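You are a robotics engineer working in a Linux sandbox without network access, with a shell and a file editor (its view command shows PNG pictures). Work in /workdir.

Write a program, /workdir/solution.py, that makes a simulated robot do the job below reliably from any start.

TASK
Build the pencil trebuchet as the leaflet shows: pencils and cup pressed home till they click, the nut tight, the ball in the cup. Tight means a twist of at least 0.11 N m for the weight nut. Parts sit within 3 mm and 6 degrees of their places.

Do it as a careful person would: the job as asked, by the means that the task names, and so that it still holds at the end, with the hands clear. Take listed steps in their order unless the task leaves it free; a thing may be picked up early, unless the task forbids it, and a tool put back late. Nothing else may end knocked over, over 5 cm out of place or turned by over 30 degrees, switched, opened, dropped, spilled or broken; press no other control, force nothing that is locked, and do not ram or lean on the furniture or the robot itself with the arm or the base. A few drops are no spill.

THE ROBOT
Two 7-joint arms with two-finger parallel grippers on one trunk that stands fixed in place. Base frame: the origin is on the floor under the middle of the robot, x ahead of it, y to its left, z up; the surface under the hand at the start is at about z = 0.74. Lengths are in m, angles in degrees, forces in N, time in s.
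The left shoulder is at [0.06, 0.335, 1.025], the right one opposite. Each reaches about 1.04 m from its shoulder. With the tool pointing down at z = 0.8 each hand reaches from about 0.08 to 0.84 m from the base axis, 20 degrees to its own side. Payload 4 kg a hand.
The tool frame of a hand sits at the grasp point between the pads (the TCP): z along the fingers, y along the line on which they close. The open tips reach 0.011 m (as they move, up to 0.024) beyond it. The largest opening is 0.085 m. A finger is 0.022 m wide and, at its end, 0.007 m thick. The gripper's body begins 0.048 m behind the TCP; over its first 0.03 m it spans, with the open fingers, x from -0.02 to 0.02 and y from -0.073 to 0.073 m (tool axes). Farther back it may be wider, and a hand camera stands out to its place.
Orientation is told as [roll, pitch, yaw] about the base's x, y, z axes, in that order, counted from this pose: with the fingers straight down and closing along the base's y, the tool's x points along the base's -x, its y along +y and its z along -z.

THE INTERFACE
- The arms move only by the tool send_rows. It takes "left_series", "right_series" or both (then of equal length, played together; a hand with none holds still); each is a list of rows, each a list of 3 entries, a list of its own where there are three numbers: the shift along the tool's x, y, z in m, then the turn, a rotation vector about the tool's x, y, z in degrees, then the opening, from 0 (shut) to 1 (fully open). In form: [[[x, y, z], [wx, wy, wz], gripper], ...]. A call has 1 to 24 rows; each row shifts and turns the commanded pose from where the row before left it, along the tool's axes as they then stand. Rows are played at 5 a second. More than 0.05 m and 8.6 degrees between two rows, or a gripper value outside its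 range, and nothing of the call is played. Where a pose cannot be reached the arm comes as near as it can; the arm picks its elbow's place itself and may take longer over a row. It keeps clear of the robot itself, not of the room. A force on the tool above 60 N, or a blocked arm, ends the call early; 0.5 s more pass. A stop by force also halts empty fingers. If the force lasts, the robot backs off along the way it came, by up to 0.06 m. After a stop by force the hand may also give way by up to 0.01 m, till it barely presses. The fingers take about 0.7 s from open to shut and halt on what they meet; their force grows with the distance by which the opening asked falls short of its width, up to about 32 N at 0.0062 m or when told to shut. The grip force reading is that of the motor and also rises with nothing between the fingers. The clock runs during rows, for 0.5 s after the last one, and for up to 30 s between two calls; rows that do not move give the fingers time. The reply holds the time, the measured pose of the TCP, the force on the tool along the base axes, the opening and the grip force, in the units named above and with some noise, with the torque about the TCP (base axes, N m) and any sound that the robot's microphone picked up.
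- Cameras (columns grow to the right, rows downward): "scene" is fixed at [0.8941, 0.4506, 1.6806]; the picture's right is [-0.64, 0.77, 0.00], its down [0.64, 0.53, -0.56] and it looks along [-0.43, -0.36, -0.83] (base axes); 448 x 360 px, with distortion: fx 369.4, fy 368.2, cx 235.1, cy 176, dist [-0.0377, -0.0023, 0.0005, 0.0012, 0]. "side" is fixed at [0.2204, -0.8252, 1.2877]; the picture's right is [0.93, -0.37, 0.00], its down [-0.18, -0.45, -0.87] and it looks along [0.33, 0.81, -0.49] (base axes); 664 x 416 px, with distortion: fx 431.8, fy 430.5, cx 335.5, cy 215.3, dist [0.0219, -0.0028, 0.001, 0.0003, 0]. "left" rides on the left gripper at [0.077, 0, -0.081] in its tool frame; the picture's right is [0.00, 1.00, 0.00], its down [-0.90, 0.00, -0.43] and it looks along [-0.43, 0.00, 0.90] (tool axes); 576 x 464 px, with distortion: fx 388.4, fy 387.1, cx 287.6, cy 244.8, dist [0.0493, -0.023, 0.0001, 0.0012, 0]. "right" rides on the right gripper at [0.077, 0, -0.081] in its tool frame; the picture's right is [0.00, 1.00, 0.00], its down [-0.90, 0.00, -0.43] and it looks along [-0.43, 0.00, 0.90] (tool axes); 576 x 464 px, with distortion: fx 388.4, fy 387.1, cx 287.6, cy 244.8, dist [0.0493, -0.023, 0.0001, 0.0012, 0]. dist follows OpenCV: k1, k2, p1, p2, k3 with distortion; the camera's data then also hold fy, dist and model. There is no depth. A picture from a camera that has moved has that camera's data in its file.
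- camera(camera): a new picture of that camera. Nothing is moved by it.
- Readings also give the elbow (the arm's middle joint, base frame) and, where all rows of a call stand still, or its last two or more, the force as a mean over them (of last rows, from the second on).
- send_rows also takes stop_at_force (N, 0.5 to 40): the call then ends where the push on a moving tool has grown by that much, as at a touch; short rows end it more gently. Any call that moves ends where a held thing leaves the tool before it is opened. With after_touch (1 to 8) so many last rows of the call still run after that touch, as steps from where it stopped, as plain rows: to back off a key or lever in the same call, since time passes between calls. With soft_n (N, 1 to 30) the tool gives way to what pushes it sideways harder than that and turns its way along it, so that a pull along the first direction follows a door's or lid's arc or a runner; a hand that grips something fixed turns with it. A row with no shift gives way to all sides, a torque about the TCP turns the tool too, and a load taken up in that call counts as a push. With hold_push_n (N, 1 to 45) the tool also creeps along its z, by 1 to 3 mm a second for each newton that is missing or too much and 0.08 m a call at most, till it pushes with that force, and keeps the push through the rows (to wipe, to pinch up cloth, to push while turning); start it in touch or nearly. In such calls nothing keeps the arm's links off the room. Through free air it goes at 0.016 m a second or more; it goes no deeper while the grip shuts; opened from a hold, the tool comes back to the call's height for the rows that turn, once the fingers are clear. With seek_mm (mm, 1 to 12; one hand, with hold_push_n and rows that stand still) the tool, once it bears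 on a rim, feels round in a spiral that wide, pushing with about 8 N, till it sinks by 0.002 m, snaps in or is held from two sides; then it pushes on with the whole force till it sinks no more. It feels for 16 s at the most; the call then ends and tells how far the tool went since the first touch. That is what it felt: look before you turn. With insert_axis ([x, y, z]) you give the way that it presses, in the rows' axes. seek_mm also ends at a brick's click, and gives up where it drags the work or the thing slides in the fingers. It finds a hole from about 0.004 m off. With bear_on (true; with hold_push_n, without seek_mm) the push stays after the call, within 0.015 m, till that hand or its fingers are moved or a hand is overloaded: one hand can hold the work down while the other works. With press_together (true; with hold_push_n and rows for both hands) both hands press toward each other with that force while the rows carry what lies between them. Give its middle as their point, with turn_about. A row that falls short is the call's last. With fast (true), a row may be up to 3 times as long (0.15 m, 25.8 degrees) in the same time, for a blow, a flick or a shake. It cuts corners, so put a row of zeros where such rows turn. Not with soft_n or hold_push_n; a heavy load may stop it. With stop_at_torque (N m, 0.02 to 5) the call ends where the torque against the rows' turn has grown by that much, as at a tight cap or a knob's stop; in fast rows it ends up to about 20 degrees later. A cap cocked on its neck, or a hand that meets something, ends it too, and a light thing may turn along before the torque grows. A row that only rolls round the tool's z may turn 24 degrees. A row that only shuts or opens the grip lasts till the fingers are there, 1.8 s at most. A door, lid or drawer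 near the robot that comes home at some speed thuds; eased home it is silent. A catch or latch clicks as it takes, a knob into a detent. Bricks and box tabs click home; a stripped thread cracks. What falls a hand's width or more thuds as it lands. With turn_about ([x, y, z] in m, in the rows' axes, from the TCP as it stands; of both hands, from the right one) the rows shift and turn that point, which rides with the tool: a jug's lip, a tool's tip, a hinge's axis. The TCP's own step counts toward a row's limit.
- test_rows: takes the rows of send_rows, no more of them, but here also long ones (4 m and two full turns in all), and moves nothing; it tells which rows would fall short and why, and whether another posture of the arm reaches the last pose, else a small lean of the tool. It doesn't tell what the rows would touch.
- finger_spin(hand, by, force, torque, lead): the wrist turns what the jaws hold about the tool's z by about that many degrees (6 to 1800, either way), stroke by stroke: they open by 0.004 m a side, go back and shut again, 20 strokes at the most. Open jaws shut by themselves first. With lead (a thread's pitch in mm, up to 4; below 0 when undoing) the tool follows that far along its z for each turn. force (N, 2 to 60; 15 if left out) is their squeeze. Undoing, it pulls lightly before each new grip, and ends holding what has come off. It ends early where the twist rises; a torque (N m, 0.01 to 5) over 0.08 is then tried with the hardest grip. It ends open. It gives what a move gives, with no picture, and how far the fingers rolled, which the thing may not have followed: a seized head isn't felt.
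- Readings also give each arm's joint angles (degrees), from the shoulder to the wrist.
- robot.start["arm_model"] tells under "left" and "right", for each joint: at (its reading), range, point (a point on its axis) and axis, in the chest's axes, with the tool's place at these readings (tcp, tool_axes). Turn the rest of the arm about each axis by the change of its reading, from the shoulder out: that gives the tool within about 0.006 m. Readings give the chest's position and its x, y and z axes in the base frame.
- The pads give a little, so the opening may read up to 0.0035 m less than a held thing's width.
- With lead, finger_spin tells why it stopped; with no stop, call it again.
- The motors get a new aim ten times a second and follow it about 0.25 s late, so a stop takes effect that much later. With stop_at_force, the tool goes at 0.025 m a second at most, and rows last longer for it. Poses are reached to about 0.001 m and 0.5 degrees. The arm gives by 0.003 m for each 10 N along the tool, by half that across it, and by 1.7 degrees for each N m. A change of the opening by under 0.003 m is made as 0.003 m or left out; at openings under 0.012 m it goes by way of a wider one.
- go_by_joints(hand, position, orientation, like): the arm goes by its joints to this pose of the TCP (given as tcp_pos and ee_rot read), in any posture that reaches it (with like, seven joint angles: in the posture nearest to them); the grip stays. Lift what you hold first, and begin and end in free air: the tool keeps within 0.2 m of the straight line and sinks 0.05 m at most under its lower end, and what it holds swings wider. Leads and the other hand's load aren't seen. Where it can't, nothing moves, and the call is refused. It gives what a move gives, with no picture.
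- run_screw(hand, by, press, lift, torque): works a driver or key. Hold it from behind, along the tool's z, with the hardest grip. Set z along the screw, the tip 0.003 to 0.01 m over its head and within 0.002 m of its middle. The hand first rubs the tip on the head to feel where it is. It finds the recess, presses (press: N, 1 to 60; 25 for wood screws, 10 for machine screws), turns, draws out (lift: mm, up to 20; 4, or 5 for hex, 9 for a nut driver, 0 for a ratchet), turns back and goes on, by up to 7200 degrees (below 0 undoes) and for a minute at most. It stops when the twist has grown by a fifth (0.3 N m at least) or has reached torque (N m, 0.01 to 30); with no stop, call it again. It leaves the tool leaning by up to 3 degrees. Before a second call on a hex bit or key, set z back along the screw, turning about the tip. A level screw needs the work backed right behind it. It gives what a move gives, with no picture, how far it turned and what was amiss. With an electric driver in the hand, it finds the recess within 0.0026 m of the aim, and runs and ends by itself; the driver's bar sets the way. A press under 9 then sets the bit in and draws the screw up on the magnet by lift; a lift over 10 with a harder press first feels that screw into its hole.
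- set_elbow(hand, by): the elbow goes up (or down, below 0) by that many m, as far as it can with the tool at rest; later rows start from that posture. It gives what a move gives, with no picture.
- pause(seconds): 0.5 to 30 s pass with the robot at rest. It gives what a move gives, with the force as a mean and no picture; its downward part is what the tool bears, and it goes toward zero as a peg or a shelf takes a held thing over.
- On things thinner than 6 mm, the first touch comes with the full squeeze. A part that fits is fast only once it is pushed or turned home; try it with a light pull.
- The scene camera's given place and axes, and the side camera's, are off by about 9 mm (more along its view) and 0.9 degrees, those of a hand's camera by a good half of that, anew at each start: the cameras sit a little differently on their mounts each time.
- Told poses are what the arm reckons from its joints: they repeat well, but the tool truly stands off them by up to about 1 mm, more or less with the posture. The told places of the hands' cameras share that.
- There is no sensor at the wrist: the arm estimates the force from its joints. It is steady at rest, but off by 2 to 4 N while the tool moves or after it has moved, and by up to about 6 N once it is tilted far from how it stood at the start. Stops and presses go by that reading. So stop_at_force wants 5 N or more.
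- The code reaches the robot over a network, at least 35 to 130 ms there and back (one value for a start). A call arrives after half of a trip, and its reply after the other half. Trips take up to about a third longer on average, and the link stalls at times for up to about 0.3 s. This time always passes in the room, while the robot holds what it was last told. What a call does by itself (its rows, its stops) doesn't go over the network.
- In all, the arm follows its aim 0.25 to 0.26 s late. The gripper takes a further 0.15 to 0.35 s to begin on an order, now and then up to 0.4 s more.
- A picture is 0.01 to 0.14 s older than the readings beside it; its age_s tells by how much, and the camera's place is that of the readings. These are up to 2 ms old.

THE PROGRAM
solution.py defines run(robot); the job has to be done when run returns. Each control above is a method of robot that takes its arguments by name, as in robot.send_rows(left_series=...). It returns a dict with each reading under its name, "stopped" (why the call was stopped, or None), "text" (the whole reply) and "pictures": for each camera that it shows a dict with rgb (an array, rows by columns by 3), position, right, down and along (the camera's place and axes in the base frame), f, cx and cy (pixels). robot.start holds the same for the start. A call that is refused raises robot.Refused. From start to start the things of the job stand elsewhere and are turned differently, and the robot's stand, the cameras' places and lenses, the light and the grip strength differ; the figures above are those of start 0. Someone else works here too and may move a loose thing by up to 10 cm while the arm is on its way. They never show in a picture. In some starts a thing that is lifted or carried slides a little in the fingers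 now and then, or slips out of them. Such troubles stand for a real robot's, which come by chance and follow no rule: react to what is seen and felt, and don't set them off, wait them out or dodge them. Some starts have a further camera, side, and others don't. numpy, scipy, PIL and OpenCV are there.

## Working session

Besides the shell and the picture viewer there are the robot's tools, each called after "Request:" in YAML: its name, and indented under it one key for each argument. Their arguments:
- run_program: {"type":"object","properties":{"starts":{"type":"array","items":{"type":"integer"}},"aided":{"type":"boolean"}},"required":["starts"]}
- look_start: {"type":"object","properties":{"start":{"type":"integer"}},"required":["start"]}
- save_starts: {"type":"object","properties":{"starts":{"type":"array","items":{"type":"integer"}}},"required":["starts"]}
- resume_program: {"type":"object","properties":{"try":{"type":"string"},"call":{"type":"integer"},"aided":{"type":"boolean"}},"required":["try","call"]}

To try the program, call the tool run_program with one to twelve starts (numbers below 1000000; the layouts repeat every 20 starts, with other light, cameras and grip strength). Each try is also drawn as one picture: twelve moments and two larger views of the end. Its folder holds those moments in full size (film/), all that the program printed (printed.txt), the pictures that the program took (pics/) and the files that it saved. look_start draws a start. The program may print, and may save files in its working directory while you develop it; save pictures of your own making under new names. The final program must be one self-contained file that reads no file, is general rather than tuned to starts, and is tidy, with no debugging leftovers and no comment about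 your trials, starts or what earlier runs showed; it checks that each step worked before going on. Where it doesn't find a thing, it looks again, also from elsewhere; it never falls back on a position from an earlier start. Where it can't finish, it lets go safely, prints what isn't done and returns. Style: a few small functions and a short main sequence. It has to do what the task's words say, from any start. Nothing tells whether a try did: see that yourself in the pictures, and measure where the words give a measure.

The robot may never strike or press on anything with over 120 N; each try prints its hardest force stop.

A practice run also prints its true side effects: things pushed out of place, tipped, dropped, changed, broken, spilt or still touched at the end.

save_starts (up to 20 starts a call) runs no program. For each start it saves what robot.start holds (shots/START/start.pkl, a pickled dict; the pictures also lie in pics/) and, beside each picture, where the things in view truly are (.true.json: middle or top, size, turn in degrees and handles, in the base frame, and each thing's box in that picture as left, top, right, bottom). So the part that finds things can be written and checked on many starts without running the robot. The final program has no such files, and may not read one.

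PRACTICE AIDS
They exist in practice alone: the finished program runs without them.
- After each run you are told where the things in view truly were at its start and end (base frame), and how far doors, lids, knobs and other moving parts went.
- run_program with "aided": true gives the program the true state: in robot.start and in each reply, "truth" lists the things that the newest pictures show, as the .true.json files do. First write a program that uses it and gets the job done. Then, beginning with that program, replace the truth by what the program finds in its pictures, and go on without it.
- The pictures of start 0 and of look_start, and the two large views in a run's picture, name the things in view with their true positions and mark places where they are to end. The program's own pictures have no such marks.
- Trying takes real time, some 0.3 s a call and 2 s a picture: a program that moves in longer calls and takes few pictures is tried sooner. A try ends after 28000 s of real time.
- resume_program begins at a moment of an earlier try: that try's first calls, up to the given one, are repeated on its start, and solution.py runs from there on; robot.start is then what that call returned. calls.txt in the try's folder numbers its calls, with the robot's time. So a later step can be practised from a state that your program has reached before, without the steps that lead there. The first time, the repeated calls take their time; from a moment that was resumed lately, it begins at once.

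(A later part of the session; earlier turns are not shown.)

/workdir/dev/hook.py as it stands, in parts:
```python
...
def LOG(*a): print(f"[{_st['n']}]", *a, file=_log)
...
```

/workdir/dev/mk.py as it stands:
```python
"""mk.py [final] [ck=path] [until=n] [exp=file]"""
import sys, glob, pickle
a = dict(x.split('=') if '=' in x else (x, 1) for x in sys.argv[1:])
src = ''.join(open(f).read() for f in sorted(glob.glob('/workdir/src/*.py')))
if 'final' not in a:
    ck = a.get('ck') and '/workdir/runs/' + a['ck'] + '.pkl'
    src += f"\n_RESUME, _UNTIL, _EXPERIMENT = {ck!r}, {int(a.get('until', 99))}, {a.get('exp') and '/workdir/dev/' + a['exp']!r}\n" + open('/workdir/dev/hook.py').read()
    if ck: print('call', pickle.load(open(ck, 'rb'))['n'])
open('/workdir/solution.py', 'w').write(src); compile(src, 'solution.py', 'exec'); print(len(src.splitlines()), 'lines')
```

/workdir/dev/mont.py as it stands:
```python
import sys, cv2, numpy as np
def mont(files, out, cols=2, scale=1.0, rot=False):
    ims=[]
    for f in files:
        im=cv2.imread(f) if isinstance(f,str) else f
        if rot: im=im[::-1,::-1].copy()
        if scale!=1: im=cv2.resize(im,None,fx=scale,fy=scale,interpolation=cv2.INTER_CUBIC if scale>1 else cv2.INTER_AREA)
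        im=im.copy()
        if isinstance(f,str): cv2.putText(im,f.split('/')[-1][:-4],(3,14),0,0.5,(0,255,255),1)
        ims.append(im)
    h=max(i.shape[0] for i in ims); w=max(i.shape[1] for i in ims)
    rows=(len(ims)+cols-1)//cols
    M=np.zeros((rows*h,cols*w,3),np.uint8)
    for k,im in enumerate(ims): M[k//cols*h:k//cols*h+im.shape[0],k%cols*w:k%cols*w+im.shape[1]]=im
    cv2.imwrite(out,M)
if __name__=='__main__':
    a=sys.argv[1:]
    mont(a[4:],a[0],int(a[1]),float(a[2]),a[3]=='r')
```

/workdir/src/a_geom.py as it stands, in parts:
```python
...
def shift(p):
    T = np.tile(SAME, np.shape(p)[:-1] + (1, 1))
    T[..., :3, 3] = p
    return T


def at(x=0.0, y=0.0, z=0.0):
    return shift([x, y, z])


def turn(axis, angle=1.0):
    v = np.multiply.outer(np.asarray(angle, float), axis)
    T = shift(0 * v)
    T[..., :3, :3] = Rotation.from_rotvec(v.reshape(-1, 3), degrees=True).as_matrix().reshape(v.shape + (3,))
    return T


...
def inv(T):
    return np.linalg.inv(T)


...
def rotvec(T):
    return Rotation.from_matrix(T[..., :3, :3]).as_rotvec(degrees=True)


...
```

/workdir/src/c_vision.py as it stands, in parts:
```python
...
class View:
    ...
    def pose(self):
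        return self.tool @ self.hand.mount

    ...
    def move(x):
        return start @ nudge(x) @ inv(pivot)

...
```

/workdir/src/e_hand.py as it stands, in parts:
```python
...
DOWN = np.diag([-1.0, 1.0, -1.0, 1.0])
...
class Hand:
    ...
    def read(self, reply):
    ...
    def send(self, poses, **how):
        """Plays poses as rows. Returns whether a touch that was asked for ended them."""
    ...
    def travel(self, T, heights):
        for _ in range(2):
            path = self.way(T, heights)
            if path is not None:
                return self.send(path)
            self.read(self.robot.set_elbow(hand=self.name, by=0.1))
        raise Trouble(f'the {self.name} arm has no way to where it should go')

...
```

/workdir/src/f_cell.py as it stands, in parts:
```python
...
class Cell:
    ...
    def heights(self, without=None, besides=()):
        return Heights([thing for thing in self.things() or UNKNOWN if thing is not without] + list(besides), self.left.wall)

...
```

```bash
cd /workdir/runs/013_start20; grep -n "=====" log.txt; sed -n '/===== step 0/,/===== step 2/p' log.txt | cut -c1-330; ls | head -80 | tr '\n' ' '
```

```text
32:[81] ===== step 0 cpu 19
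53:[103] ===== step 1 cpu 20
77:[129] ===== step 2 cpu 21
97:[151] ===== step 3 cpu 21
[81] ===== step 0 cpu 19
[81] loose base [521.2  40.4 752. ] t0; left tray [499.9 297.6 756.9] t0; right tray [ 499.7 -252.8  751.5] t0; leaflet [788.4  50.1 873.5] t0; pencil [614.9 219.7 837.4] t0; pencil [614.9 271.7 837.4] t0; pencil [614.9 323.7 837.4] t0; pencil [614.8 375.7 837.3] t0; brace [432.8 326.6 762.1] t0; brace [487.8 326.6 762.1] t0; pr
[82] send_r {'left_series': 12} t138.4 [615.7 219.8 973.1] r[   0.1   -0.1 -150. ] F[-1.2 -0.9  0. ] w37.5 g0.0 q[ 26  40  30  66 -19  79 -28] | left joints allow a turn about the tool's z of: [240.0, -170.0]
[84] locate 0084_l pencil 1 merit 0.62 at [612.8 218.7 837.4] d [-2.2 -1.   0. ] rot [-0.7  0.9  0. ]
[85] send_r {'left_series': 1} t141.0 [615.3 220.1 952.4] r[   0.1   -1.2 -149.9] F[0.  0.6 1.2] w15.5 g0.0 q[ 25  41  29  67 -20  77 -28] | left joints allow a turn about the tool's z of: [240.0, -170.0]
[86] send_r {'left_series': 1} t141.8 [615.3 220.1 952.5] r[   0.1   -1.2 -149.9] F[0.  0.6 1.3] w15.5 g0.0 q[ 25  41  29  67 -20  77 -28] | left joints allow a turn about the tool's z of: [240.0, -170.0]
[87] send_r {'left_series': 8, 'stop_at_force': 8} t143.9 [613.9 219.4 916.2] r[   0.1   -1.2 -149.9] F[-0.2  0.2  2.9] w15.5 g0.0 q[ 26  43  30  71 -22  72 -26] | left joints allow a turn about the tool's z of: [250.0, -170.0]
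[88] send_r {'left_series': 1} t144.6 [614.1 219.6 916.7] r[   0.1   -1.2 -149.9] F[-0.2  0.2  2.8] w15.5 g0.1 q[ 26  43  30  71 -22  72 -26] | left joints allow a turn about the tool's z of: [250.0, -170.0]
[89] send_r {'left_series': 1} t145.8 [614.1 219.5 916.7] r[   0.1   -1.2 -149.9] F[-0.2  0.2  2.8] w7.3 g35.2 q[ 26  43  30  71 -22  72 -26] | left joints allow a turn about the tool's z of: [250.0, -170.0]
[90] send_r {'left_series': 12} t148.8 [479.2  63.2 947.8] r[  -0.1    0.1 -178.8] F[-0.4  2.1  0.2] w7.3 g35.4 q[ 47  31  24  85 -13  66 -22] | left joints allow a turn about the tool's z of: [260.0, -190.0]
[92] locate 0092_l pencil 1 merit 0.50 at [479.3  63.6 868.2] d [-0.4  0.1 -0.4] rot [-0.  -0.7 -0. ]
[92] locate 0092_l base 1 merit 0.89 at [521.3  40.6 751.8] d [ 0.1  0.2 -0.2] rot [-0. -0.  0.]
[93] send_r {'left_series': 1} t150.8 [481.   63.5 932.4] r[   0.    -0.6 -178.6] F[-0.6  0.8  3. ] w7.3 g35.8 q[ 46  32  23  86 -14  65 -22] | left joints allow a turn about the tool's z of: [260.0, -190.0]
[94] send_r {'left_series': 1} t151.5 [480.   64.2 931.7] r[  -0.3   -1.  -179.2] F[ 0.  -0.7  2.6] w7.3 g35.3 q[ 46  33  23  86 -14  66 -21] | left joints allow a turn about the tool's z of: [260.0, -190.0]
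[95] send_r {'left_series': 1} t152.2 [480.3  62.5 931.5] r[   0.    -0.6 -178.7] F[-0.2  0.3  1.3] w7.3 g35.9 q[ 47  32  23  86 -14  65 -22] | left joints allow a turn about the tool's z of: [260.0, -190.0]
[96] send_r {'left_series': 1} t153.0 [480.   64.1 931.7] r[   0.    -0.6 -178.7] F[ 0.2 -0.4  1.3] w7.3 g35.5 q[ 46  32  23  86 -14  65 -22] | left joints allow a turn about the tool's z of: [260.0, -190.0]
[97] send_r {'left_series': 1} t153.7 [481.1  63.4 931.9] r[   0.1   -1.3 -178.7] F[0.3 1.  0.2] w7.3 g35.5 q[ 46  33  23  85 -14  66 -21] | left joints allow a turn about the tool's z of: [260.0, -190.0]
[98] send_r {'left_series': 11, 'stop_at_force': 6} t156.3 [480.4  63.6 913.1] r[   0.    -1.3 -178.7] F[-0.3  0.1  3.8] w7.3 g36.0 q[ 46  34  23  87 -15  63 -21] | left joints allow a turn about the tool's z of: [260.0, -190.0] / stopped in row 10 (left hand): the force on the tool changed by as much as was asked; the commanded
[99] send_r {'left_series': 3, 'stop_at_force': 25} t157.4 [481.7  63.3 912.5] r[   0.    -1.2 -178.7] F[-1.5  0.8 14.1] w7.3 g36.0 q[ 46  34  23  87 -15  63 -21] | left joints allow a turn about the tool's z of: [260.0, -190.0]
[100] send_r {'left_series': 1} t158.8 [481.6  63.3 912.6] r[   0.    -1.3 -178.7] F[-0.4 -0.5  1.9] w18.0 g0.1 q[ 46  34  22  87 -15  63 -21] | left joints allow a turn about the tool's z of: [260.0, -190.0]
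[101] send_r {'left_series': 4} t160.1 [481.1  63.9 951.4] r[   0.1   -1.3 -178.7] F[-0.6 -0.5 -0.8] w18.0 g0.0 q[ 46  32  23  83 -13  69 -22] | left joints allow a turn about the tool's z of: [260.0, -190.0]
[103] ===== step 1 cpu 20
[104] send_r {'left_series': 14} t164.8 [614.9 271.9 972.1] r[   0.    -0.1 -150.1] F[-0.5  0.3  0.8] w36.7 g0.0 q[ 22  39  31  68 -20  78 -22] | left joints allow a turn about the tool's z of: [240.0, -170.0]
[106] locate 0106_l pencil 1 merit 0.65 at [612.7 270.5 837.4] d [-2.2 -1.2  0. ] rot [-0.6  1.   0. ]
[107] send_r {'left_series': 1} t167.3 [614.1 272.1 951.9] r[   0.1   -1.1 -150.1] F[-0.4  0.4  1. ] w14.7 g0.1 q[ 21  40  31  70 -20  76 -21] | left joints allow a turn about the tool's z of: [240.0, -170.0]
[108] send_r {'left_series': 1} t168.0 [614.2 272.1 952. ] r[   0.1   -1.1 -150.1] F[-0.5  0.5  0.9] w14.7 g0.1 q[ 21  40  31  70 -20  76 -21] | left joints allow a turn about the tool's z of: [240.0, -170.0]
[109] send_r {'left_series': 8, 'stop_at_force': 8} t170.2 [614.4 270.5 916.3] r[   0.1   -1.1 -150.1] F[0.3 0.1 2. ] w14.7 g0.0 q[ 21  42  30  73 -21  71 -21] | left joints allow a turn about the tool's z of: [240.0, -180.0]
[110] send_r {'left_series': 1} t170.9 [613.7 271.3 916.4] r[   0.1   -1.1 -149.6] F[0.1 0.2 2.1] w14.7 g0.0 q[ 21  42  30  73 -21  71 -21] | left joints allow a turn about the tool's z of: [240.0, -180.0]
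[111] send_r {'left_series': 1} t171.7 [614.3 272.1 916.3] r[   0.1   -1.1 -150.1] F[-0.5 -0.6  1.4] w14.7 g0.0 q[ 21  42  30  73 -21  71 -20] | left joints allow a turn about the tool's z of: [240.0, -180.0]
[112] send_r {'left_series': 1} t172.4 [614.6 270.5 916.5] r[   0.1   -1.1 -150.1] F[-0.2  0.6  0.4] w14.7 g0.0 q[ 21  42  30  73 -21  71 -21] | left joints allow a turn about the tool's z of: [240.0, -180.0]
[113] send_r {'left_series': 1} t173.2 [613.5 271.9 916.2] r[  -0.3   -1.2 -149.7] F[0.4 0.  0.8] w14.7 g0.1 q[ 21  42  30  73 -21  71 -21] | left joints allow a turn about the tool's z of: [240.0, -180.0]
[114] send_r {'left_series': 1} t173.9 [614.4 270.9 916.8] r[  -0.2   -1.2 -149.7] F[0.5 0.5 1.5] w14.7 g0.0 q[ 21  42  30  73 -21  72 -21] | left joints allow a turn about the tool's z of: [240.0, -180.0]
[115] send_r {'left_series': 1} t175.1 [614.3 271.  917.5] r[   0.    -1.2 -150.1] F[-0.1  0.2  1.1] w7.3 g36.1 q[ 21  42  30  73 -21  71 -21] | left joints allow a turn about the tool's z of: [240.0, -180.0]
[116] send_r {'left_series': 14} t178.5 [562.6  64.3 947.7] r[   0.     0.2 -178.7] F[-0.5  1.3  0.1] w7.3 g35.6 q[ 39  40  23  68 -15  74 -19] | left joints allow a turn about the tool's z of: [230.0, -180.0]
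[118] locate 0118_l pencil 1 merit 0.66 at [563.5  64.7 867. ] d [ 0.6  0.1 -0.6] rot [ 0.  -1.3 -0. ]
[118] locate 0118_l base 1 merit 0.86 at [521.3  40.5 751.8] d [ 0.2  0.1 -0.1] rot [-0.  0.  0.]
[119] send_r {'left_series': 1} t180.5 [563.8  64.8 932.6] r[  -0.1   -0.9 -179.2] F[ 0.3 -0.3  1.7] w7.3 g35.6 q[ 39  42  22  68 -16  74 -18] | left joints allow a turn about the tool's z of: [230.0, -180.0]
[120] send_r {'left_series': 1} t181.2 [564.3  65.5 932.6] r[   0.    -1.6 -178.7] F[-0.7  0.   2.1] w7.3 g36.1 q[ 38  42  22  67 -16  75 -18] | left joints allow a turn about the tool's z of: [230.0, -180.0]
[121] send_r {'left_series': 1} t182.0 [564.3  65.5 932.3] r[   0.2   -1.2 -179.2] F[-1.4  0.1  1.1] w7.3 g35.8 q[ 38  42  22  68 -16  74 -17] | left joints allow a turn about the tool's z of: [230.0, -180.0]
[122] send_r {'left_series': 1} t182.7 [564.4  65.2 934.2] r[  -0.1   -1.6 -178.7] F[-0.2 -0.9 -0.3] w7.3 g35.5 q[ 38  42  22  67 -16  75 -18] | left joints allow a turn about the tool's z of: [230.0, -180.0]
[123] send_r {'left_series': 1} t183.5 [564.   65.4 931.4] r[  -0.5   -1.4 -179.2] F[-0.3  0.4  0.8] w7.3 g35.7 q[ 38  42  22  68 -15  74 -18] | left joints allow a turn about the tool's z of: [230.0, -180.0]
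[124] send_r {'left_series': 10, 'stop_at_force': 6} t184.9 [564.4  65.1 928.5] r[  -0.5   -1.3 -179.2] F[ 0.  -0.1  2.3] w7.3 g35.7 q[ 38  42  22  68 -15  74 -18] | left joints allow a turn about the tool's z of: [230.0, -180.0] / stopped in row 5 (left hand): the force on the tool changed by as much as was asked; the commanded
[125] send_r {'left_series': 9, 'stop_at_force': 25} t187.3 [567.6  65.1 921.1] r[  -0.3   -0.3 -179.2] F[ 0.5  0.8 21.6] w7.3 g35.2 q[ 39  42  22  69 -15  72 -18] | left joints allow a turn about the tool's z of: [230.0, -180.0]
[126] send_r {'left_series': 1} t188.9 [567.9  65.  921.1] r[  -0.4   -0.3 -179.2] F[0.7 0.1 2.3] w18.0 g0.0 q[ 39  42  22  69 -15  72 -18] | left joints allow a turn about the tool's z of: [230.0, -180.0]
[127] send_r {'left_series': 4} t190.3 [565.1  65.3 951.8] r[  -0.3   -0.9 -179.2] F[-0.8  0.  -1. ] w18.0 g0.1 q[ 38  41  22  66 -15  77 -18] | left joints allow a turn about the tool's z of: [230.0, -180.0]
[129] ===== step 2 cpu 21
calls.txt ck00.pkl ck01.pkl ck02.pkl ck03.pkl film film.png log.txt o0084_l.jpg o0092_l.jpg o0106_l.jpg o0118_l.jpg o0132_l.jpg o0140_l.jpg o0154_l.jpg o0164_l.jpg pics printed.txt solution.py v0004_l.pkl v0004_l.png v0007_l.pkl v0007_l.png v0010_l.pkl v0010_l.png v0013_l.pkl v0013_l.png v0016_l.pkl v0016_l.png v0019_l.pkl v0019_l.png v0022_l.pkl v0022_l.png v0028_r.pkl v0028_r.png v0031_r.pkl v0031_r.png v0034_r.pkl v0034_r.png v0037_r.pkl v0037_r.png v0040_r.pkl v0040_r.png v0043_r.pkl v0043_r.png v0046_r.pkl v0046_r.png v0049_r.pkl v0049_r.png v0052_r.pkl v0052_r.png v0055_r.pkl v0055_r.png v0058_r.pkl v0058_r.png v0061_r.pkl v0061_r.png v0066_l.pkl v0066_l.png v0069_l.pkl v0069_l.png v0072_l.pkl v0072_l.png v0075_l.pkl v0075_l.png v0078_l.pkl v0078_l.png v0081_l.pkl v0081_l.png v0084_l.pkl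 v0084_l.png v0092_l.pkl v0092_l.png v0103_l.pkl v0103_l.png v0106_l.pkl v0106_l.png v0118_l.pkl v0118_l.png v0129_l.pkl 
```

View /workdir/runs/013_start20/film.png

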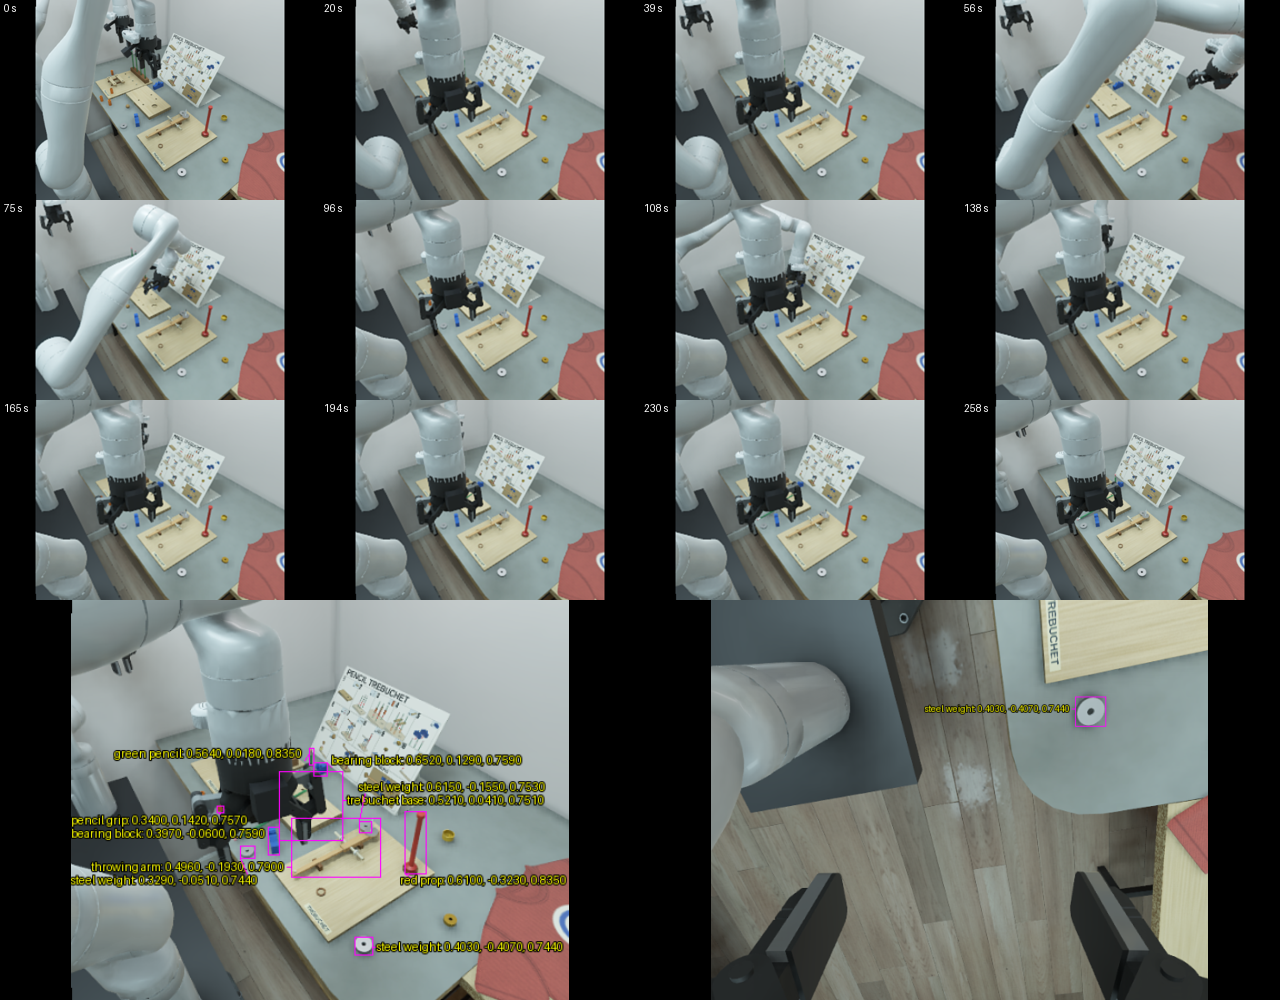

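```bash
cd /workdir/runs/013_start20; python3 ../../dev/mont.py ../../pics/m1.png 2 0.8 n o0084_l.jpg o0092_l.jpg o0118_l.jpg v0129_l.png; grep -i -E "click|sound|hear" log.txt | cut -c1-60,200-500;  sed -n '/===== step 2/,$p' log.txt | cut -c1-130,215-400
```

```text
[129] ===== step 2 cpu 21
[130] send_r {'left_series': 11} t194.4 [614.3 324.5 969.2] r[   0.3    0.  -149.9] F[ 0.1 -1.4  0.7] w36.7 g0.0 q[ 16  38  30  70
[132] locate 0132_l pencil 1 merit 0.66 at [613.1 322.8 837.4] d [-1.8 -1.   0. ] rot [-0.5  0.9  0. ]
[133] send_r {'left_series': 1} t196.9 [614.6 324.4 949.2] r[   0.3   -1.1 -149.9] F[-0.2 -0.3  1.7] w14.7 g0.0 q[ 15  40  29  71 
[134] send_r {'left_series': 1} t197.6 [614.6 324.4 949.3] r[   0.3   -1.  -150. ] F[-0.1 -0.3  1.8] w14.7 g0.1 q[ 15  40  29  71 
[135] send_r {'left_series': 7, 'stop_at_force': 8} t199.6 [614.2 323.6 916.4] r[   0.3   -1.1 -150. ] F[-0.2 -1.5  2.8] w14.7 g0.240.0, -180.0]
[136] send_r {'left_series': 1} t200.3 [614.  323.6 916.3] r[  -0.2   -1.3 -149.9] F[-0.6 -0.4  1.3] w14.7 g0.1 q[ 15  42  28  74 
[137] send_r {'left_series': 1} t201.5 [614.  323.6 916.3] r[  -0.2   -1.3 -149.9] F[-0.6 -0.4  1.3] w7.3 g34.8 q[ 15  42  28  74 
[138] send_r {'left_series': 24} t206.9 [479.   15.3 945.5] r[   0.    -0.1 -178.6] F[0.3 1.4 0. ] w7.3 g35.5 q[ 48  34  20  79 -1
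[140] locate 0140_l pencil 1 merit 0.53 at [479.2  15.5 866.6] d [-0.3  0.3 -0.4] rot [ 0.2 -0.6 -0. ]
[140] locate 0140_l base 1 merit 0.74 at [521.1  40.4 751.8] d [-0.1  0.  -0.2] rot [-0.  0. -0.]
[141] send_r {'left_series': 1} t208.9 [480.8  15.4 930. ] r[   0.2   -0.8 -178.6] F[0.3 0.4 1.6] w7.3 g36.4 q[ 49  36  21  80 -14
[142] send_r {'left_series': 1} t209.6 [480.6  15.8 931.5] r[   0.1   -0.8 -179.1] F[1.3 0.6 0.9] w7.3 g36.3 q[ 49  36  21  80 -14
[143] send_r {'left_series': 1} t210.4 [480.6  15.8 931.5] r[   0.1   -0.8 -179.1] F[1.3 0.6 0.8] w7.3 g35.9 q[ 49  36  21  80 -14
[144] send_r {'left_series': 1} t211.4 [480.4  15.1 931. ] r[  -0.1   -1.2 -178.6] F[-0.1  0.7 -0.2] w7.3 g35.2 q[ 49  36  21  79 
[145] send_r {'left_series': 1} t212.1 [480.6  15.8 931.2] r[  -0.2   -0.5 -178.6] F[-0.2 -0.2  0.3] w7.3 g35.7 q[ 49  36  22  80 
[146] send_r {'left_series': 11, 'stop_at_force': 6} t213.5 [480.5  15.6 927.2] r[  -0.3   -0.5 -178.6] F[ 0.  -0.5  2. ] w7.3 g35[250.0, -180.0] / stopped in row 4 (left hand): the force on the tool changed by as much as was asked; the commanded pose now lies on the row's line, as far along as the tool got
[147] send_r {'left_series': 9, 'stop_at_force': 25} t215.9 [483.2  15.3 920.1] r[  -0.1    0.3 -178.6] F[-1.9  2.1 23.1] w7.3 g35[250.0, -180.0]
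[148] send_r {'left_series': 1} t217.8 [483.3  15.3 920. ] r[  -0.1    0.3 -178.6] F[-0.5  0.1  1.2] w18.0 g0.0 q[ 49  36  21  81 
[149] send_r {'left_series': 4} t219.2 [480.7  15.6 950.7] r[  -0.2   -0.6 -179. ] F[-0.2  0.5 -1. ] w18.0 g0.1 q[ 49  35  21  78 
[151] ===== step 3 cpu 21
[152] send_r {'left_series': 15} t224.0 [616.8 376.2 970.5] r[  -0.2   -0.4 -150.3] F[-0.4 -1.4  0.3] w36.7 g0.0 q[ 10  39  29  68
[154] locate 0154_l pencil 1 merit 0.68 at [612.4 374.6 837.4] d [-2.4 -1.2  0. ] rot [-0.6  0.9 -0. ]
[155] send_r {'left_series': 1} t226.4 [615.3 375.8 949.4] r[   0.    -1.3 -150.3] F[-0.1  1.3  1.5] w14.7 g0.1 q[  9  40  28  69 
[156] send_r {'left_series': 1} t227.2 [615.3 375.8 949.5] r[   0.    -1.3 -150.3] F[0.  1.4 1.4] w14.7 g0.0 q[  9  40  28  69 -19
[157] send_r {'left_series': 7, 'stop_at_force': 8} t229.1 [613.6 375.5 916.6] r[   0.    -1.4 -149.8] F[-0.1  0.3  2. ] w14.7 g0.230.0, -190.0]
[158] send_r {'left_series': 1} t229.9 [614.5 375.  917. ] r[   0.3   -0.7 -149.8] F[-0.9 -0.5  1.6] w14.7 g0.2 q[ 10  41  28  74 
[159] send_r {'left_series': 1} t230.6 [613.7 375.4 915.9] r[  -0.2   -0.9 -150.3] F[-0.4 -0.5  2.1] w14.7 g0.1 q[ 10  42  28  74 
[160] send_r {'left_series': 1} t232.2 [613.7 375.5 915.8] r[   0.1   -1.3 -150.3] F[-0.2  0.3  1.5] w7.3 g35.6 q[  9  42  28  73 
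[161] send_r {'left_series': 24} t237.7 [ 565.9   34.2 1021.4] r[   0.    -0.5 -135.4] F[ 0.1 -0.4  0.4] w7.3 g35.9 q[ 44  42  33 
[162] send_r {'left_series': 4} t239.0 [563.5  17.8 945.4] r[  -0.2   -0.3 -134.3] F[-0.4 -0.6  2.1] w7.3 g36.2 q[ 46  45  32  62 
[164] locate 0164_l pencil 1 merit 0.70 at [564.6  19.5 866.7] d [ 1.4  1.4 -0.6] rot [ 0.9 -1.  -0. ]
[164] locate 0164_l base 1 merit 0.84 at [521.2  40.5 751.8] d [ 0.   0.1 -0.1] rot [-0. -0.  0.]
[165] send_r {'left_series': 1} t241.0 [563.9  18.4 930.4] r[   0.1   -1.8 -134.3] F[-0.1  0.4  1.2] w7.3 g35.7 q[ 45  46  31  63 
[166] send_r {'left_series': 1} t241.7 [562.9  17.1 931.4] r[   0.1   -1.8 -134.4] F[0.  0.7 2.2] w7.3 g35.9 q[ 45  46  31  63 -24
[167] send_r {'left_series': 1} t242.5 [564.4  16.9 931.3] r[  -0.5   -1.3 -133.9] F[-0.1 -0.2  1. ] w7.3 g35.4 q[ 45  46  32  62 
[168] send_r {'left_series': 1} t243.2 [564.4  17.4 931.2] r[   0.1   -1.8 -134.4] F[-1.1 -0.1  0.3] w7.3 g35.3 q[ 45  46  31  63 
[169] send_r {'left_series': 1} t243.9 [563.8  17.1 930.9] r[   0.    -1.3 -133.9] F[-0.5  0.2  1.1] w7.3 g35.9 q[ 46  46  32  63 
[170] send_r {'left_series': 11, 'stop_at_force': 6} t246.6 [563.5  17.2 913.3] r[   0.    -1.5 -134. ] F[ 0.2 -0.4  2.3] w7.3 g35[280.0, -130.0] / stopped in row 11 (left hand): the force on the tool changed by as much as was asked; the commanded pose now lies on the row's line, as far along as the tool got
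[171] send_r {'left_series': 4, 'stop_at_force': 25} t247.9 [564.2  17.6 912.8] r[   0.2   -1.7 -134. ] F[-1.1 -0.3 11.3] w7.3 g35[280.0, -130.0]
[172] send_r {'left_series': 1} t249.5 [564.1  17.8 912.8] r[   0.1   -1.7 -134. ] F[ 0.2 -0.2  0.5] w18.0 g0.0 q[ 45  47  31  65 
[173] send_r {'left_series': 4} t250.8 [564.3  18.7 950.5] r[   0.2   -1.7 -133.9] F[ 0.7 -0.3 -1.2] w18.0 g0.0 q[ 45  45  31  61 
[176] send_r {'left_series': 24} t257.5 [ 240.4  391.2 1099.8] r[  0.    0.1 100.1] F[ 0.3 -1.2 -0.6] w18.0 g0.2 q[ 37 -24  32 111
[177] send_r {'left_series': 1} t258.2 [ 240.3  391.1 1099.6] r[ -0.1   0.1 100.1] F[-0.2 -0.8  1.2] w18.0 g0.1 q[ 37 -24  32 111 
```

View /workdir/pics/m1.png

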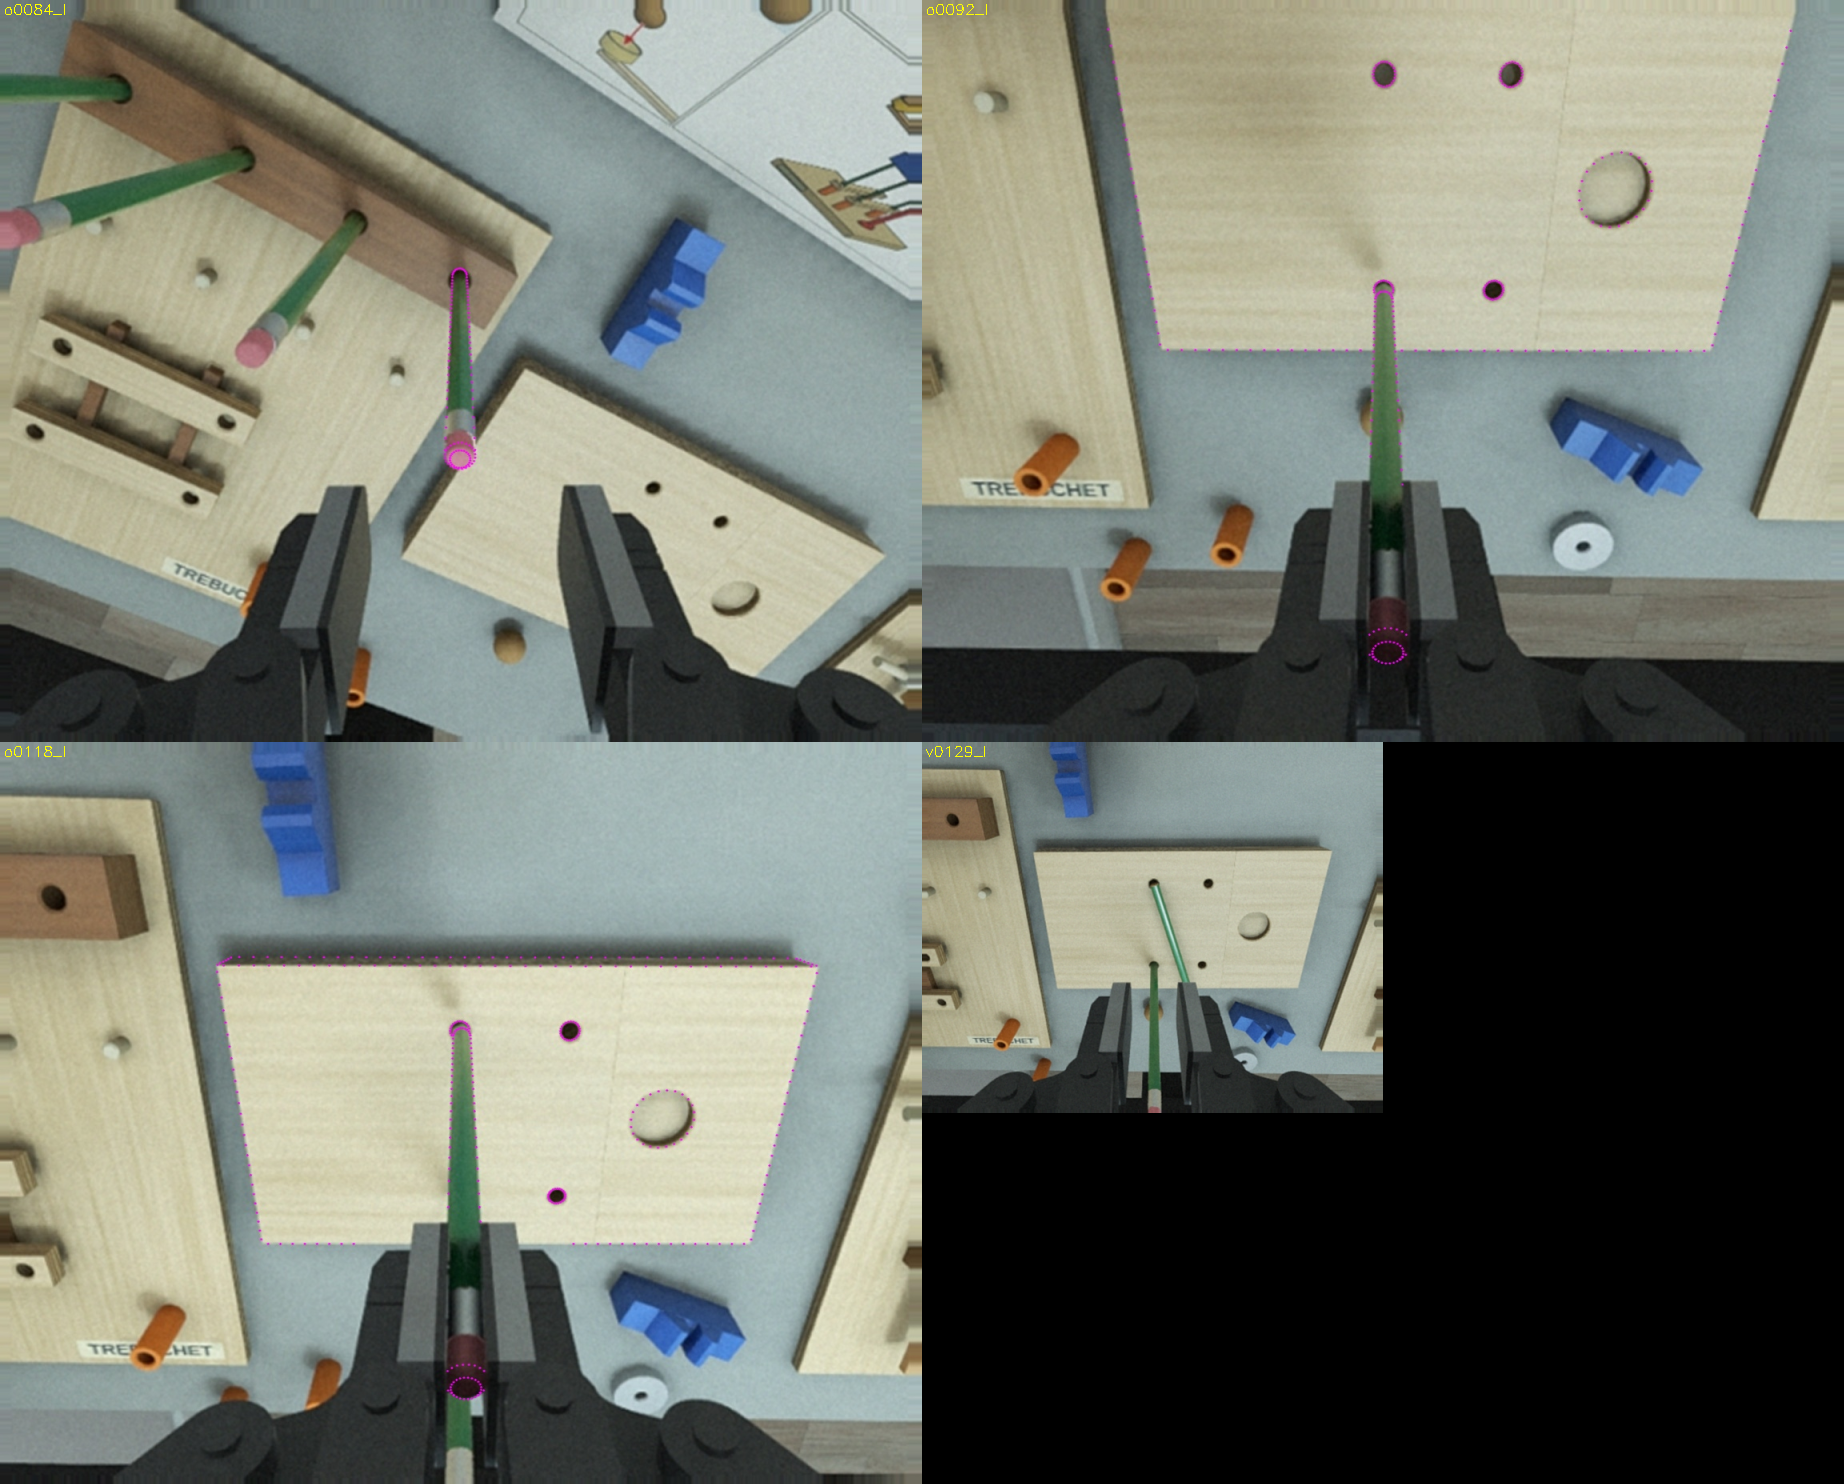

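```bash
cd /workdir; cat > dev/e1.py <<'EOF'
def experiment(cell):
    h = cell.left; H = cell.heights()
    T = at(480, 64, 950) @ turn(Z, 180) @ DOWN
    h.travel(T, H)
    def rep(tag):
        e = inv(T) @ h.pose
        LOG('E', tag, 'aim', h.aim[:3, 3] - T[:3, 3], 'err', h.pose[:3, 3] - h.aim[:3, 3], 'rot', rotvec(h.pose @ inv(h.aim)), 'q', h.joints)
    h.move(at(z=-20) @ h.aim, 5); rep('down'); LOG(repr(h.said))
    for i in range(4): h.read(h.robot.pause(seconds=0.5)); rep('pause')
    for d, n in ((0.25 * X, 8), (-0.25 * X, 10), (0.25 * Y, 8), (-0.25 * Y, 10), (-Z, 8)):
        for i in range(n): h.move(shift(d) @ h.aim); rep('step')
    for i in range(4): h.send([h.aim]); rep('zero')
    for d in (0 * X, 0.5 * X, -0.5 * X, 0.5 * Y, 0 * X):
        A = h.aim
        h.send([at(z=6) @ shift(d) @ A, at(z=6) @ shift(d) @ A] + [at(z=k) @ shift(d) @ A for k in (4, 2, 0)]); rep('hop')
EOF
python3 dev/mk.py ck=013_start20/ck00 exp=e1.py
```

```text
call 81
1065 lines
```

Request:
resume_program:
  try: "013_start20"
  call: 81

```text
start 20: the program ran to its end; ended at 178 s after 59 calls; force stops 0; side effects: none; picture: runs/014_start20/film.png
truly, at the start (base frame, m): trebuchet base middle [0.521, 0.041, 0.751], turned -89.0 degrees; pencil grip middle [0.389, 0.226, 0.766], turned -56.0 degrees; pencil grip middle [0.34, 0.142, 0.757], turned 161.0 degrees; pencil grip middle [0.316, 0.202, 0.757], turned 176.0 degrees; pencil grip middle [0.48, 0.436, 0.757], turned 170.0 degrees; cross brace middle [0.488, 0.328, 0.762], turned 0.0 degrees; bearing block middle [0.652, 0.129, 0.759], turned 4.0 degrees; cross brace middle [0.433, 0.328, 0.762], turned 0.0 degrees; bearing block middle [0.397, -0.06, 0.759], turned 68.0 degrees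; red prop middle [0.61, -0.323, 0.835], turned -90.0 degrees; throwing arm middle [0.496, -0.193, 0.79], turned 0.0 degrees; steel weight middle [0.403, -0.407, 0.744], turned 69.0 degrees; steel weight middle [0.615, -0.155, 0.753], turned 89.0 degrees; steel weight middle [0.329, -0.051, 0.744], turned -77.0 degrees; cork ball middle [0.41, 0.063, 0.751], turned 79.0 degrees; green pencil middle [0.615, 0.376, 0.838], turned -90.0 degrees
truly, at the end (base frame, m): trebuchet base middle [0.521, 0.041, 0.751], turned -89.0 degrees; pencil grip middle [0.389, 0.226, 0.766], turned -56.0 degrees; pencil grip middle [0.34, 0.142, 0.757], turned 161.0 degrees; pencil grip middle [0.316, 0.202, 0.757], turned 176.0 degrees; pencil grip middle [0.48, 0.436, 0.757], turned 170.0 degrees; cross brace middle [0.488, 0.328, 0.762], turned 0.0 degrees; bearing block middle [0.652, 0.129, 0.759], turned 4.0 degrees; cross brace middle [0.433, 0.328, 0.762], turned 0.0 degrees; bearing block middle [0.397, -0.06, 0.759], turned 68.0 degrees; red prop middle [0.61, -0.323, 0.835], turned -90.0 degrees; throwing arm middle [0.496, -0.193, 0.79], turned 0.0 degrees; steel weight middle [0.403, -0.407, 0.744], turned 69.0 degrees; steel weight middle [0.615, -0.155, 0.753], turned 89.0 degrees; steel weight middle [0.329, -0.051, 0.744], turned -77.0 degrees; cork ball middle [0.41, 0.063, 0.751], turned 79.0 degrees; green pencil middle [0.615, 0.376, 0.838], turned -90.0 degrees
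calls 140 t 177.6 cpu 1
```

```bash
cd /workdir/runs; d=$(ls -d 0* | tail -1); echo $d; grep -E "\] (E|')" $d/log.txt | cut -c1-900
```

```text
014_start20
[83] E down aim [  0.   0. -20.] err [0.7 0.4 1.4] rot [-0.1 -0.   0.2] q [ 46.7  32.1  23.4  86.7 -13.8  64.  -20.6]
[84] E pause aim [  0.   0. -20.] err [0.8 0.3 1.6] rot [-0.2 -0.   0.2] q [ 46.7  32.1  23.4  86.7 -13.8  64.  -20.6]
[85] E pause aim [  0.   0. -20.] err [0.8 0.3 1.6] rot [-0.1 -0.   0.2] q [ 46.7  32.1  23.4  86.7 -13.7  64.  -20.6]
[86] E pause aim [  0.   0. -20.] err [0.8 0.3 1.6] rot [-0.1 -0.   0.2] q [ 46.7  32.1  23.4  86.7 -13.7  64.  -20.6]
[87] E pause aim [  0.   0. -20.] err [0.8 0.3 1.6] rot [-0.1 -0.   0.2] q [ 46.7  32.1  23.4  86.7 -13.8  64.  -20.6]
[88] E step aim [  0.2   0.  -20. ] err [0.6 0.3 1.6] rot [-0.1 -0.   0.2] q [ 46.7  32.1  23.4  86.7 -13.8  64.  -20.6]
[89] E step aim [  0.5   0.  -20. ] err [0.3 0.3 1.6] rot [-0.1 -0.   0.2] q [ 46.7  32.1  23.4  86.7 -13.8  64.  -20.6]
[90] E step aim [  0.8   0.  -20. ] err [0.1 0.3 1.6] rot [-0.1 -0.   0.2] q [ 46.7  32.1  23.4  86.7 -13.7  64.  -20.6]
[91] E step aim [  1.   0. -20.] err [-0.2  0.3  1.6] rot [-0.1 -0.   0.2] q [ 46.7  32.1  23.4  86.7 -13.7  64.  -20.6]
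[92] E step aim [  1.2   0.  -20. ] err [ 0.3 -0.3  1.5] rot [-0.1 -0.   0.2] q [ 46.7  32.2  23.4  86.5 -13.8  64.1 -20.6]
[93] E step aim [  1.5   0.  -20. ] err [0.9 0.7 1.3] rot [-0.2 -0.   0.2] q [ 46.5  32.2  23.4  86.5 -13.8  64.1 -20.5]
[94] E step aim [  1.8   0.  -20. ] err [0.6 0.6 1.2] rot [-0.1 -0.   0.2] q [ 46.5  32.2  23.4  86.5 -13.8  64.1 -20.5]
[95] E step aim [  2.   0. -20.] err [0.3 0.6 1.2] rot [-0.1 -0.   0.2] q [ 46.5  32.2  23.4  86.5 -13.8  64.1 -20.5]
[96] E step aim [  1.8   0.  -20. ] err [0.6 0.6 1.2] rot [-0.1 -0.   0.2] q [ 46.5  32.2  23.4  86.5 -13.8  64.1 -20.5]
[97] E step aim [  1.5   0.  -20. ] err [0.8 0.6 1.2] rot [-0.1 -0.   0.2] q [ 46.5  32.2  23.4  86.5 -13.8  64.1 -20.5]
[98] E step aim [  1.2   0.  -20. ] err [1.1 0.6 1.2] rot [-0.1 -0.   0.2] q [ 46.5  32.2  23.4  86.5 -13.8  64.1 -20.5]
[99] E step aim [  1.   0. -20.] err [1.3 0.6 1.2] rot [-0.1 -0.   0.2] q [ 46.5  32.2  23.4  86.5 -13.8  64.1 -20.5]
[100] E step aim [  0.8   0.  -20. ] err [ 1.  -0.3  1.4] rot [-0.1 -0.   0.2] q [ 46.7  32.2  23.4  86.5 -13.8  64.1 -20.6]
[101] E step aim [  0.5   0.  -20. ] err [ 1.3 -0.2  1.4] rot [-0.1 -0.   0.2] q [ 46.6  32.2  23.4  86.5 -13.8  64.1 -20.6]
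[102] E step aim [  0.2   0.  -20. ] err [1.1 0.2 1.4] rot [-0.2 -0.   0.2] q [ 46.7  32.1  23.4  86.6 -13.8  64.  -20.6]
[103] E step aim [  0.   0. -20.] err [1.3 0.2 1.2] rot [-0.1 -0.   0.2] q [ 46.7  32.2  23.4  86.6 -13.8  64.  -20.6]
[104] E step aim [ -0.2   0.  -20. ] err [1.6 0.2 1.2] rot [-0.1 -0.   0.2] q [ 46.7  32.1  23.4  86.6 -13.8  64.  -20.6]
[105] E step aim [ -0.5   0.  -20. ] err [0.9 0.7 1.3] rot [-0.2 -0.   0.2] q [ 46.7  32.   23.4  86.9 -13.7  63.9 -20.6]
[106] E step aim [ -0.5   0.2 -20. ] err [0.9 0.4 1.3] rot [-0.1 -0.   0.2] q [ 46.7  32.   23.4  86.9 -13.7  63.9 -20.6]
[107] E step aim [ -0.5   0.5 -20. ] err [0.9 0.2 1.2] rot [-0.1 -0.   0.2] q [ 46.7  32.   23.4  86.9 -13.7  63.9 -20.6]
[108] E step aim [ -0.5   0.8 -20. ] err [ 0.9 -0.1  1.3] rot [-0.1 -0.   0.2] q [ 46.7  32.   23.4  86.9 -13.7  63.9 -20.6]
[109] E step aim [ -0.5   1.  -20. ] err [ 0.9 -0.3  1.3] rot [-0.1 -0.   0.2] q [ 46.7  32.   23.4  86.9 -13.7  63.9 -20.6]
[110] E step aim [ -0.5   1.2 -20. ] err [ 0.9 -0.6  1.3] rot [-0.1 -0.   0.2] q [ 46.7  32.   23.4  86.9 -13.7  63.9 -20.6]
[111] E step aim [ -0.5   1.5 -20. ] err [ 1.5 -0.1  1.4] rot [-0.2 -0.   0.2] q [ 46.5  32.   23.4  86.8 -13.7  63.9 -20.5]
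[112] E step aim [ -0.5   1.8 -20. ] err [ 1.4 -0.5  1.4] rot [-0.1 -0.   0.2] q [ 46.6  32.   23.4  86.8 -13.7  63.9 -20.5]
[113] E step aim [ -0.5   2.  -20. ] err [ 0.8 -0.1  1.4] rot [-0.2 -0.   0.2] q [ 46.6  31.9  23.4  87.  -13.7  63.8 -20.5]
[114] E step aim [ -0.5   1.8 -20. ] err [0.8 0.2 1. ] rot [-0.1 -0.   0.2] q [ 46.6  32.   23.4  87.  -13.7  63.8 -20.5]
[115] E step aim [ -0.5   1.5 -20. ] err [0.8 0.4 1.1] rot [-0.1 -0.   0.2] q [ 46.6  32.   23.4  87.  -13.7  63.8 -20.5]
[116] E step aim [ -0.5   1.2 -20. ] err [0.8 0.7 1.1] rot [-0.1 -0.   0.2] q [ 46.6  32.   23.4  87.  -13.7  63.8 -20.5]
[117] E step aim [ -0.5   1.  -20. ] err [ 0.5 -0.1  1.1] rot [-0.1 -0.   0.2] q [ 46.7  32.   23.4  87.  -13.7  63.8 -20.6]
[118] E step aim [ -0.5   0.8 -20. ] err [ 1.2 -0.1  1.3] rot [-0.1 -0.   0.2] q [ 46.6  32.1  23.4  86.8 -13.7  63.9 -20.6]
[119] E step aim [ -0.5   0.5 -20. ] err [1.2 0.1 1.2] rot [-0.1 -0.   0.2] q [ 46.6  32.1  23.4  86.8 -13.7  63.9 -20.6]
[120] E step aim [ -0.5   0.2 -20. ] err [1.3 0.4 1.3] rot [-0.1 -0.   0.2] q [ 46.6  32.1  23.4  86.8 -13.7  63.9 -20.6]
[121] E step aim [ -0.5   0.  -20. ] err [1.3 0.6 1.3] rot [-0.1 -0.   0.2] q [ 46.6  32.1  23.4  86.8 -13.7  63.9 -20.6]
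[122] E step aim [ -0.5  -0.2 -20. ] err [ 0.6 -0.1  1. ] rot [-0.1 -0.   0.2] q [ 46.8  32.1  23.4  86.8 -13.7  63.9 -20.7]
[123] E step aim [ -0.5  -0.5 -20. ] err [0.7 0.2 1.1] rot [-0.1 -0.   0.2] q [ 46.8  32.1  23.4  86.8 -13.7  63.9 -20.7]
[124] E step aim [ -0.5  -0.5 -21. ] err [0.7 0.5 1. ] rot [-0.1 -0.   0.2] q [ 46.7  32.1  23.3  86.9 -13.7  63.8 -20.7]
[125] E step aim [ -0.5  -0.5 -22. ] err [0.7 0.2 1.1] rot [-0.1 -0.   0.2] q [ 46.7  32.2  23.3  87.  -13.8  63.6 -20.7]
[126] E step aim [ -0.5  -0.5 -23. ] err [0.7 0.3 0.7] rot [-0.1 -0.   0.2] q [ 46.7  32.3  23.3  87.1 -13.8  63.4 -20.7]
[127] E step aim [ -0.5  -0.5 -24. ] err [0.6 0.2 1. ] rot [-0.1 -0.   0.2] q [ 46.7  32.3  23.2  87.2 -13.8  63.2 -20.6]
[128] E step aim [ -0.5  -0.5 -25. ] err [0.7 0.5 0.8] rot [-0.1 -0.   0.2] q [ 46.7  32.4  23.2  87.3 -13.9  63.1 -20.6]
[129] E step aim [ -0.5  -0.5 -26. ] err [0.4 0.5 0.7] rot [-0.1 -0.   0.2] q [ 46.6  32.5  23.2  87.4 -13.9  62.9 -20.6]
[130] E step aim [ -0.5  -0.5 -27. ] err [0.3 0.5 1.6] rot [-0.1 -0.   0.2] q [ 46.7  32.5  23.2  87.4 -13.9  62.9 -20.6]
[131] E step aim [ -0.5  -0.5 -28. ] err [0.7 0.2 1.3] rot [-0.1 -0.   0.2] q [ 46.6  32.6  23.2  87.5 -13.9  62.7 -20.5]
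[132] E zero aim [ -0.5  -0.5 -28. ] err [0.7 0.2 1.3] rot [-0.1 -0.   0.2] q [ 46.6  32.6  23.2  87.5 -13.9  62.7 -20.5]
[133] E zero aim [ -0.5  -0.5 -28. ] err [0.7 0.1 1.4] rot [-0.1 -0.   0.2] q [ 46.6  32.6  23.2  87.5 -13.9  62.7 -20.5]
[134] E zero aim [ -0.5  -0.5 -28. ] err [0.7 0.1 1.4] rot [-0.1 -0.   0.2] q [ 46.6  32.6  23.2  87.5 -13.9  62.7 -20.5]
[135] E zero aim [ -0.5  -0.5 -28. ] err [0.7 0.1 1.4] rot [-0.1 -0.   0.2] q [ 46.6  32.6  23.2  87.5 -13.9  62.7 -20.5]
[136] E hop aim [ -0.5  -0.5 -28. ] err [0.9 0.2 0.4] rot [-0.1  0.1  0.2] q [ 46.5  32.7  23.   87.5 -13.9  62.7 -20.5]
[137] E hop aim [  0.   -0.5 -28. ] err [0.8 0.1 0.9] rot [-0.2 -0.   0.2] q [ 46.4  32.7  23.   87.4 -13.9  62.7 -20.6]
[138] E hop aim [ -0.5  -0.5 -28. ] err [1.1 0.4 0.8] rot [-0.1 -0.   0.2] q [ 46.4  32.6  22.9  87.5 -13.8  62.7 -20.6]
[139] E hop aim [ -0.5   0.  -28. ] err [1.  0.1 0.8] rot [-0.1  0.1  0.2] q [ 46.3  32.6  22.8  87.5 -13.7  62.7 -20.6]
[140] E hop aim [ -0.5   0.  -28. ] err [1.1 0.1 0.6] rot [-0.1  0.1  0.2] q [ 46.3  32.6  22.7  87.5 -13.7  62.7 -20.7]
```

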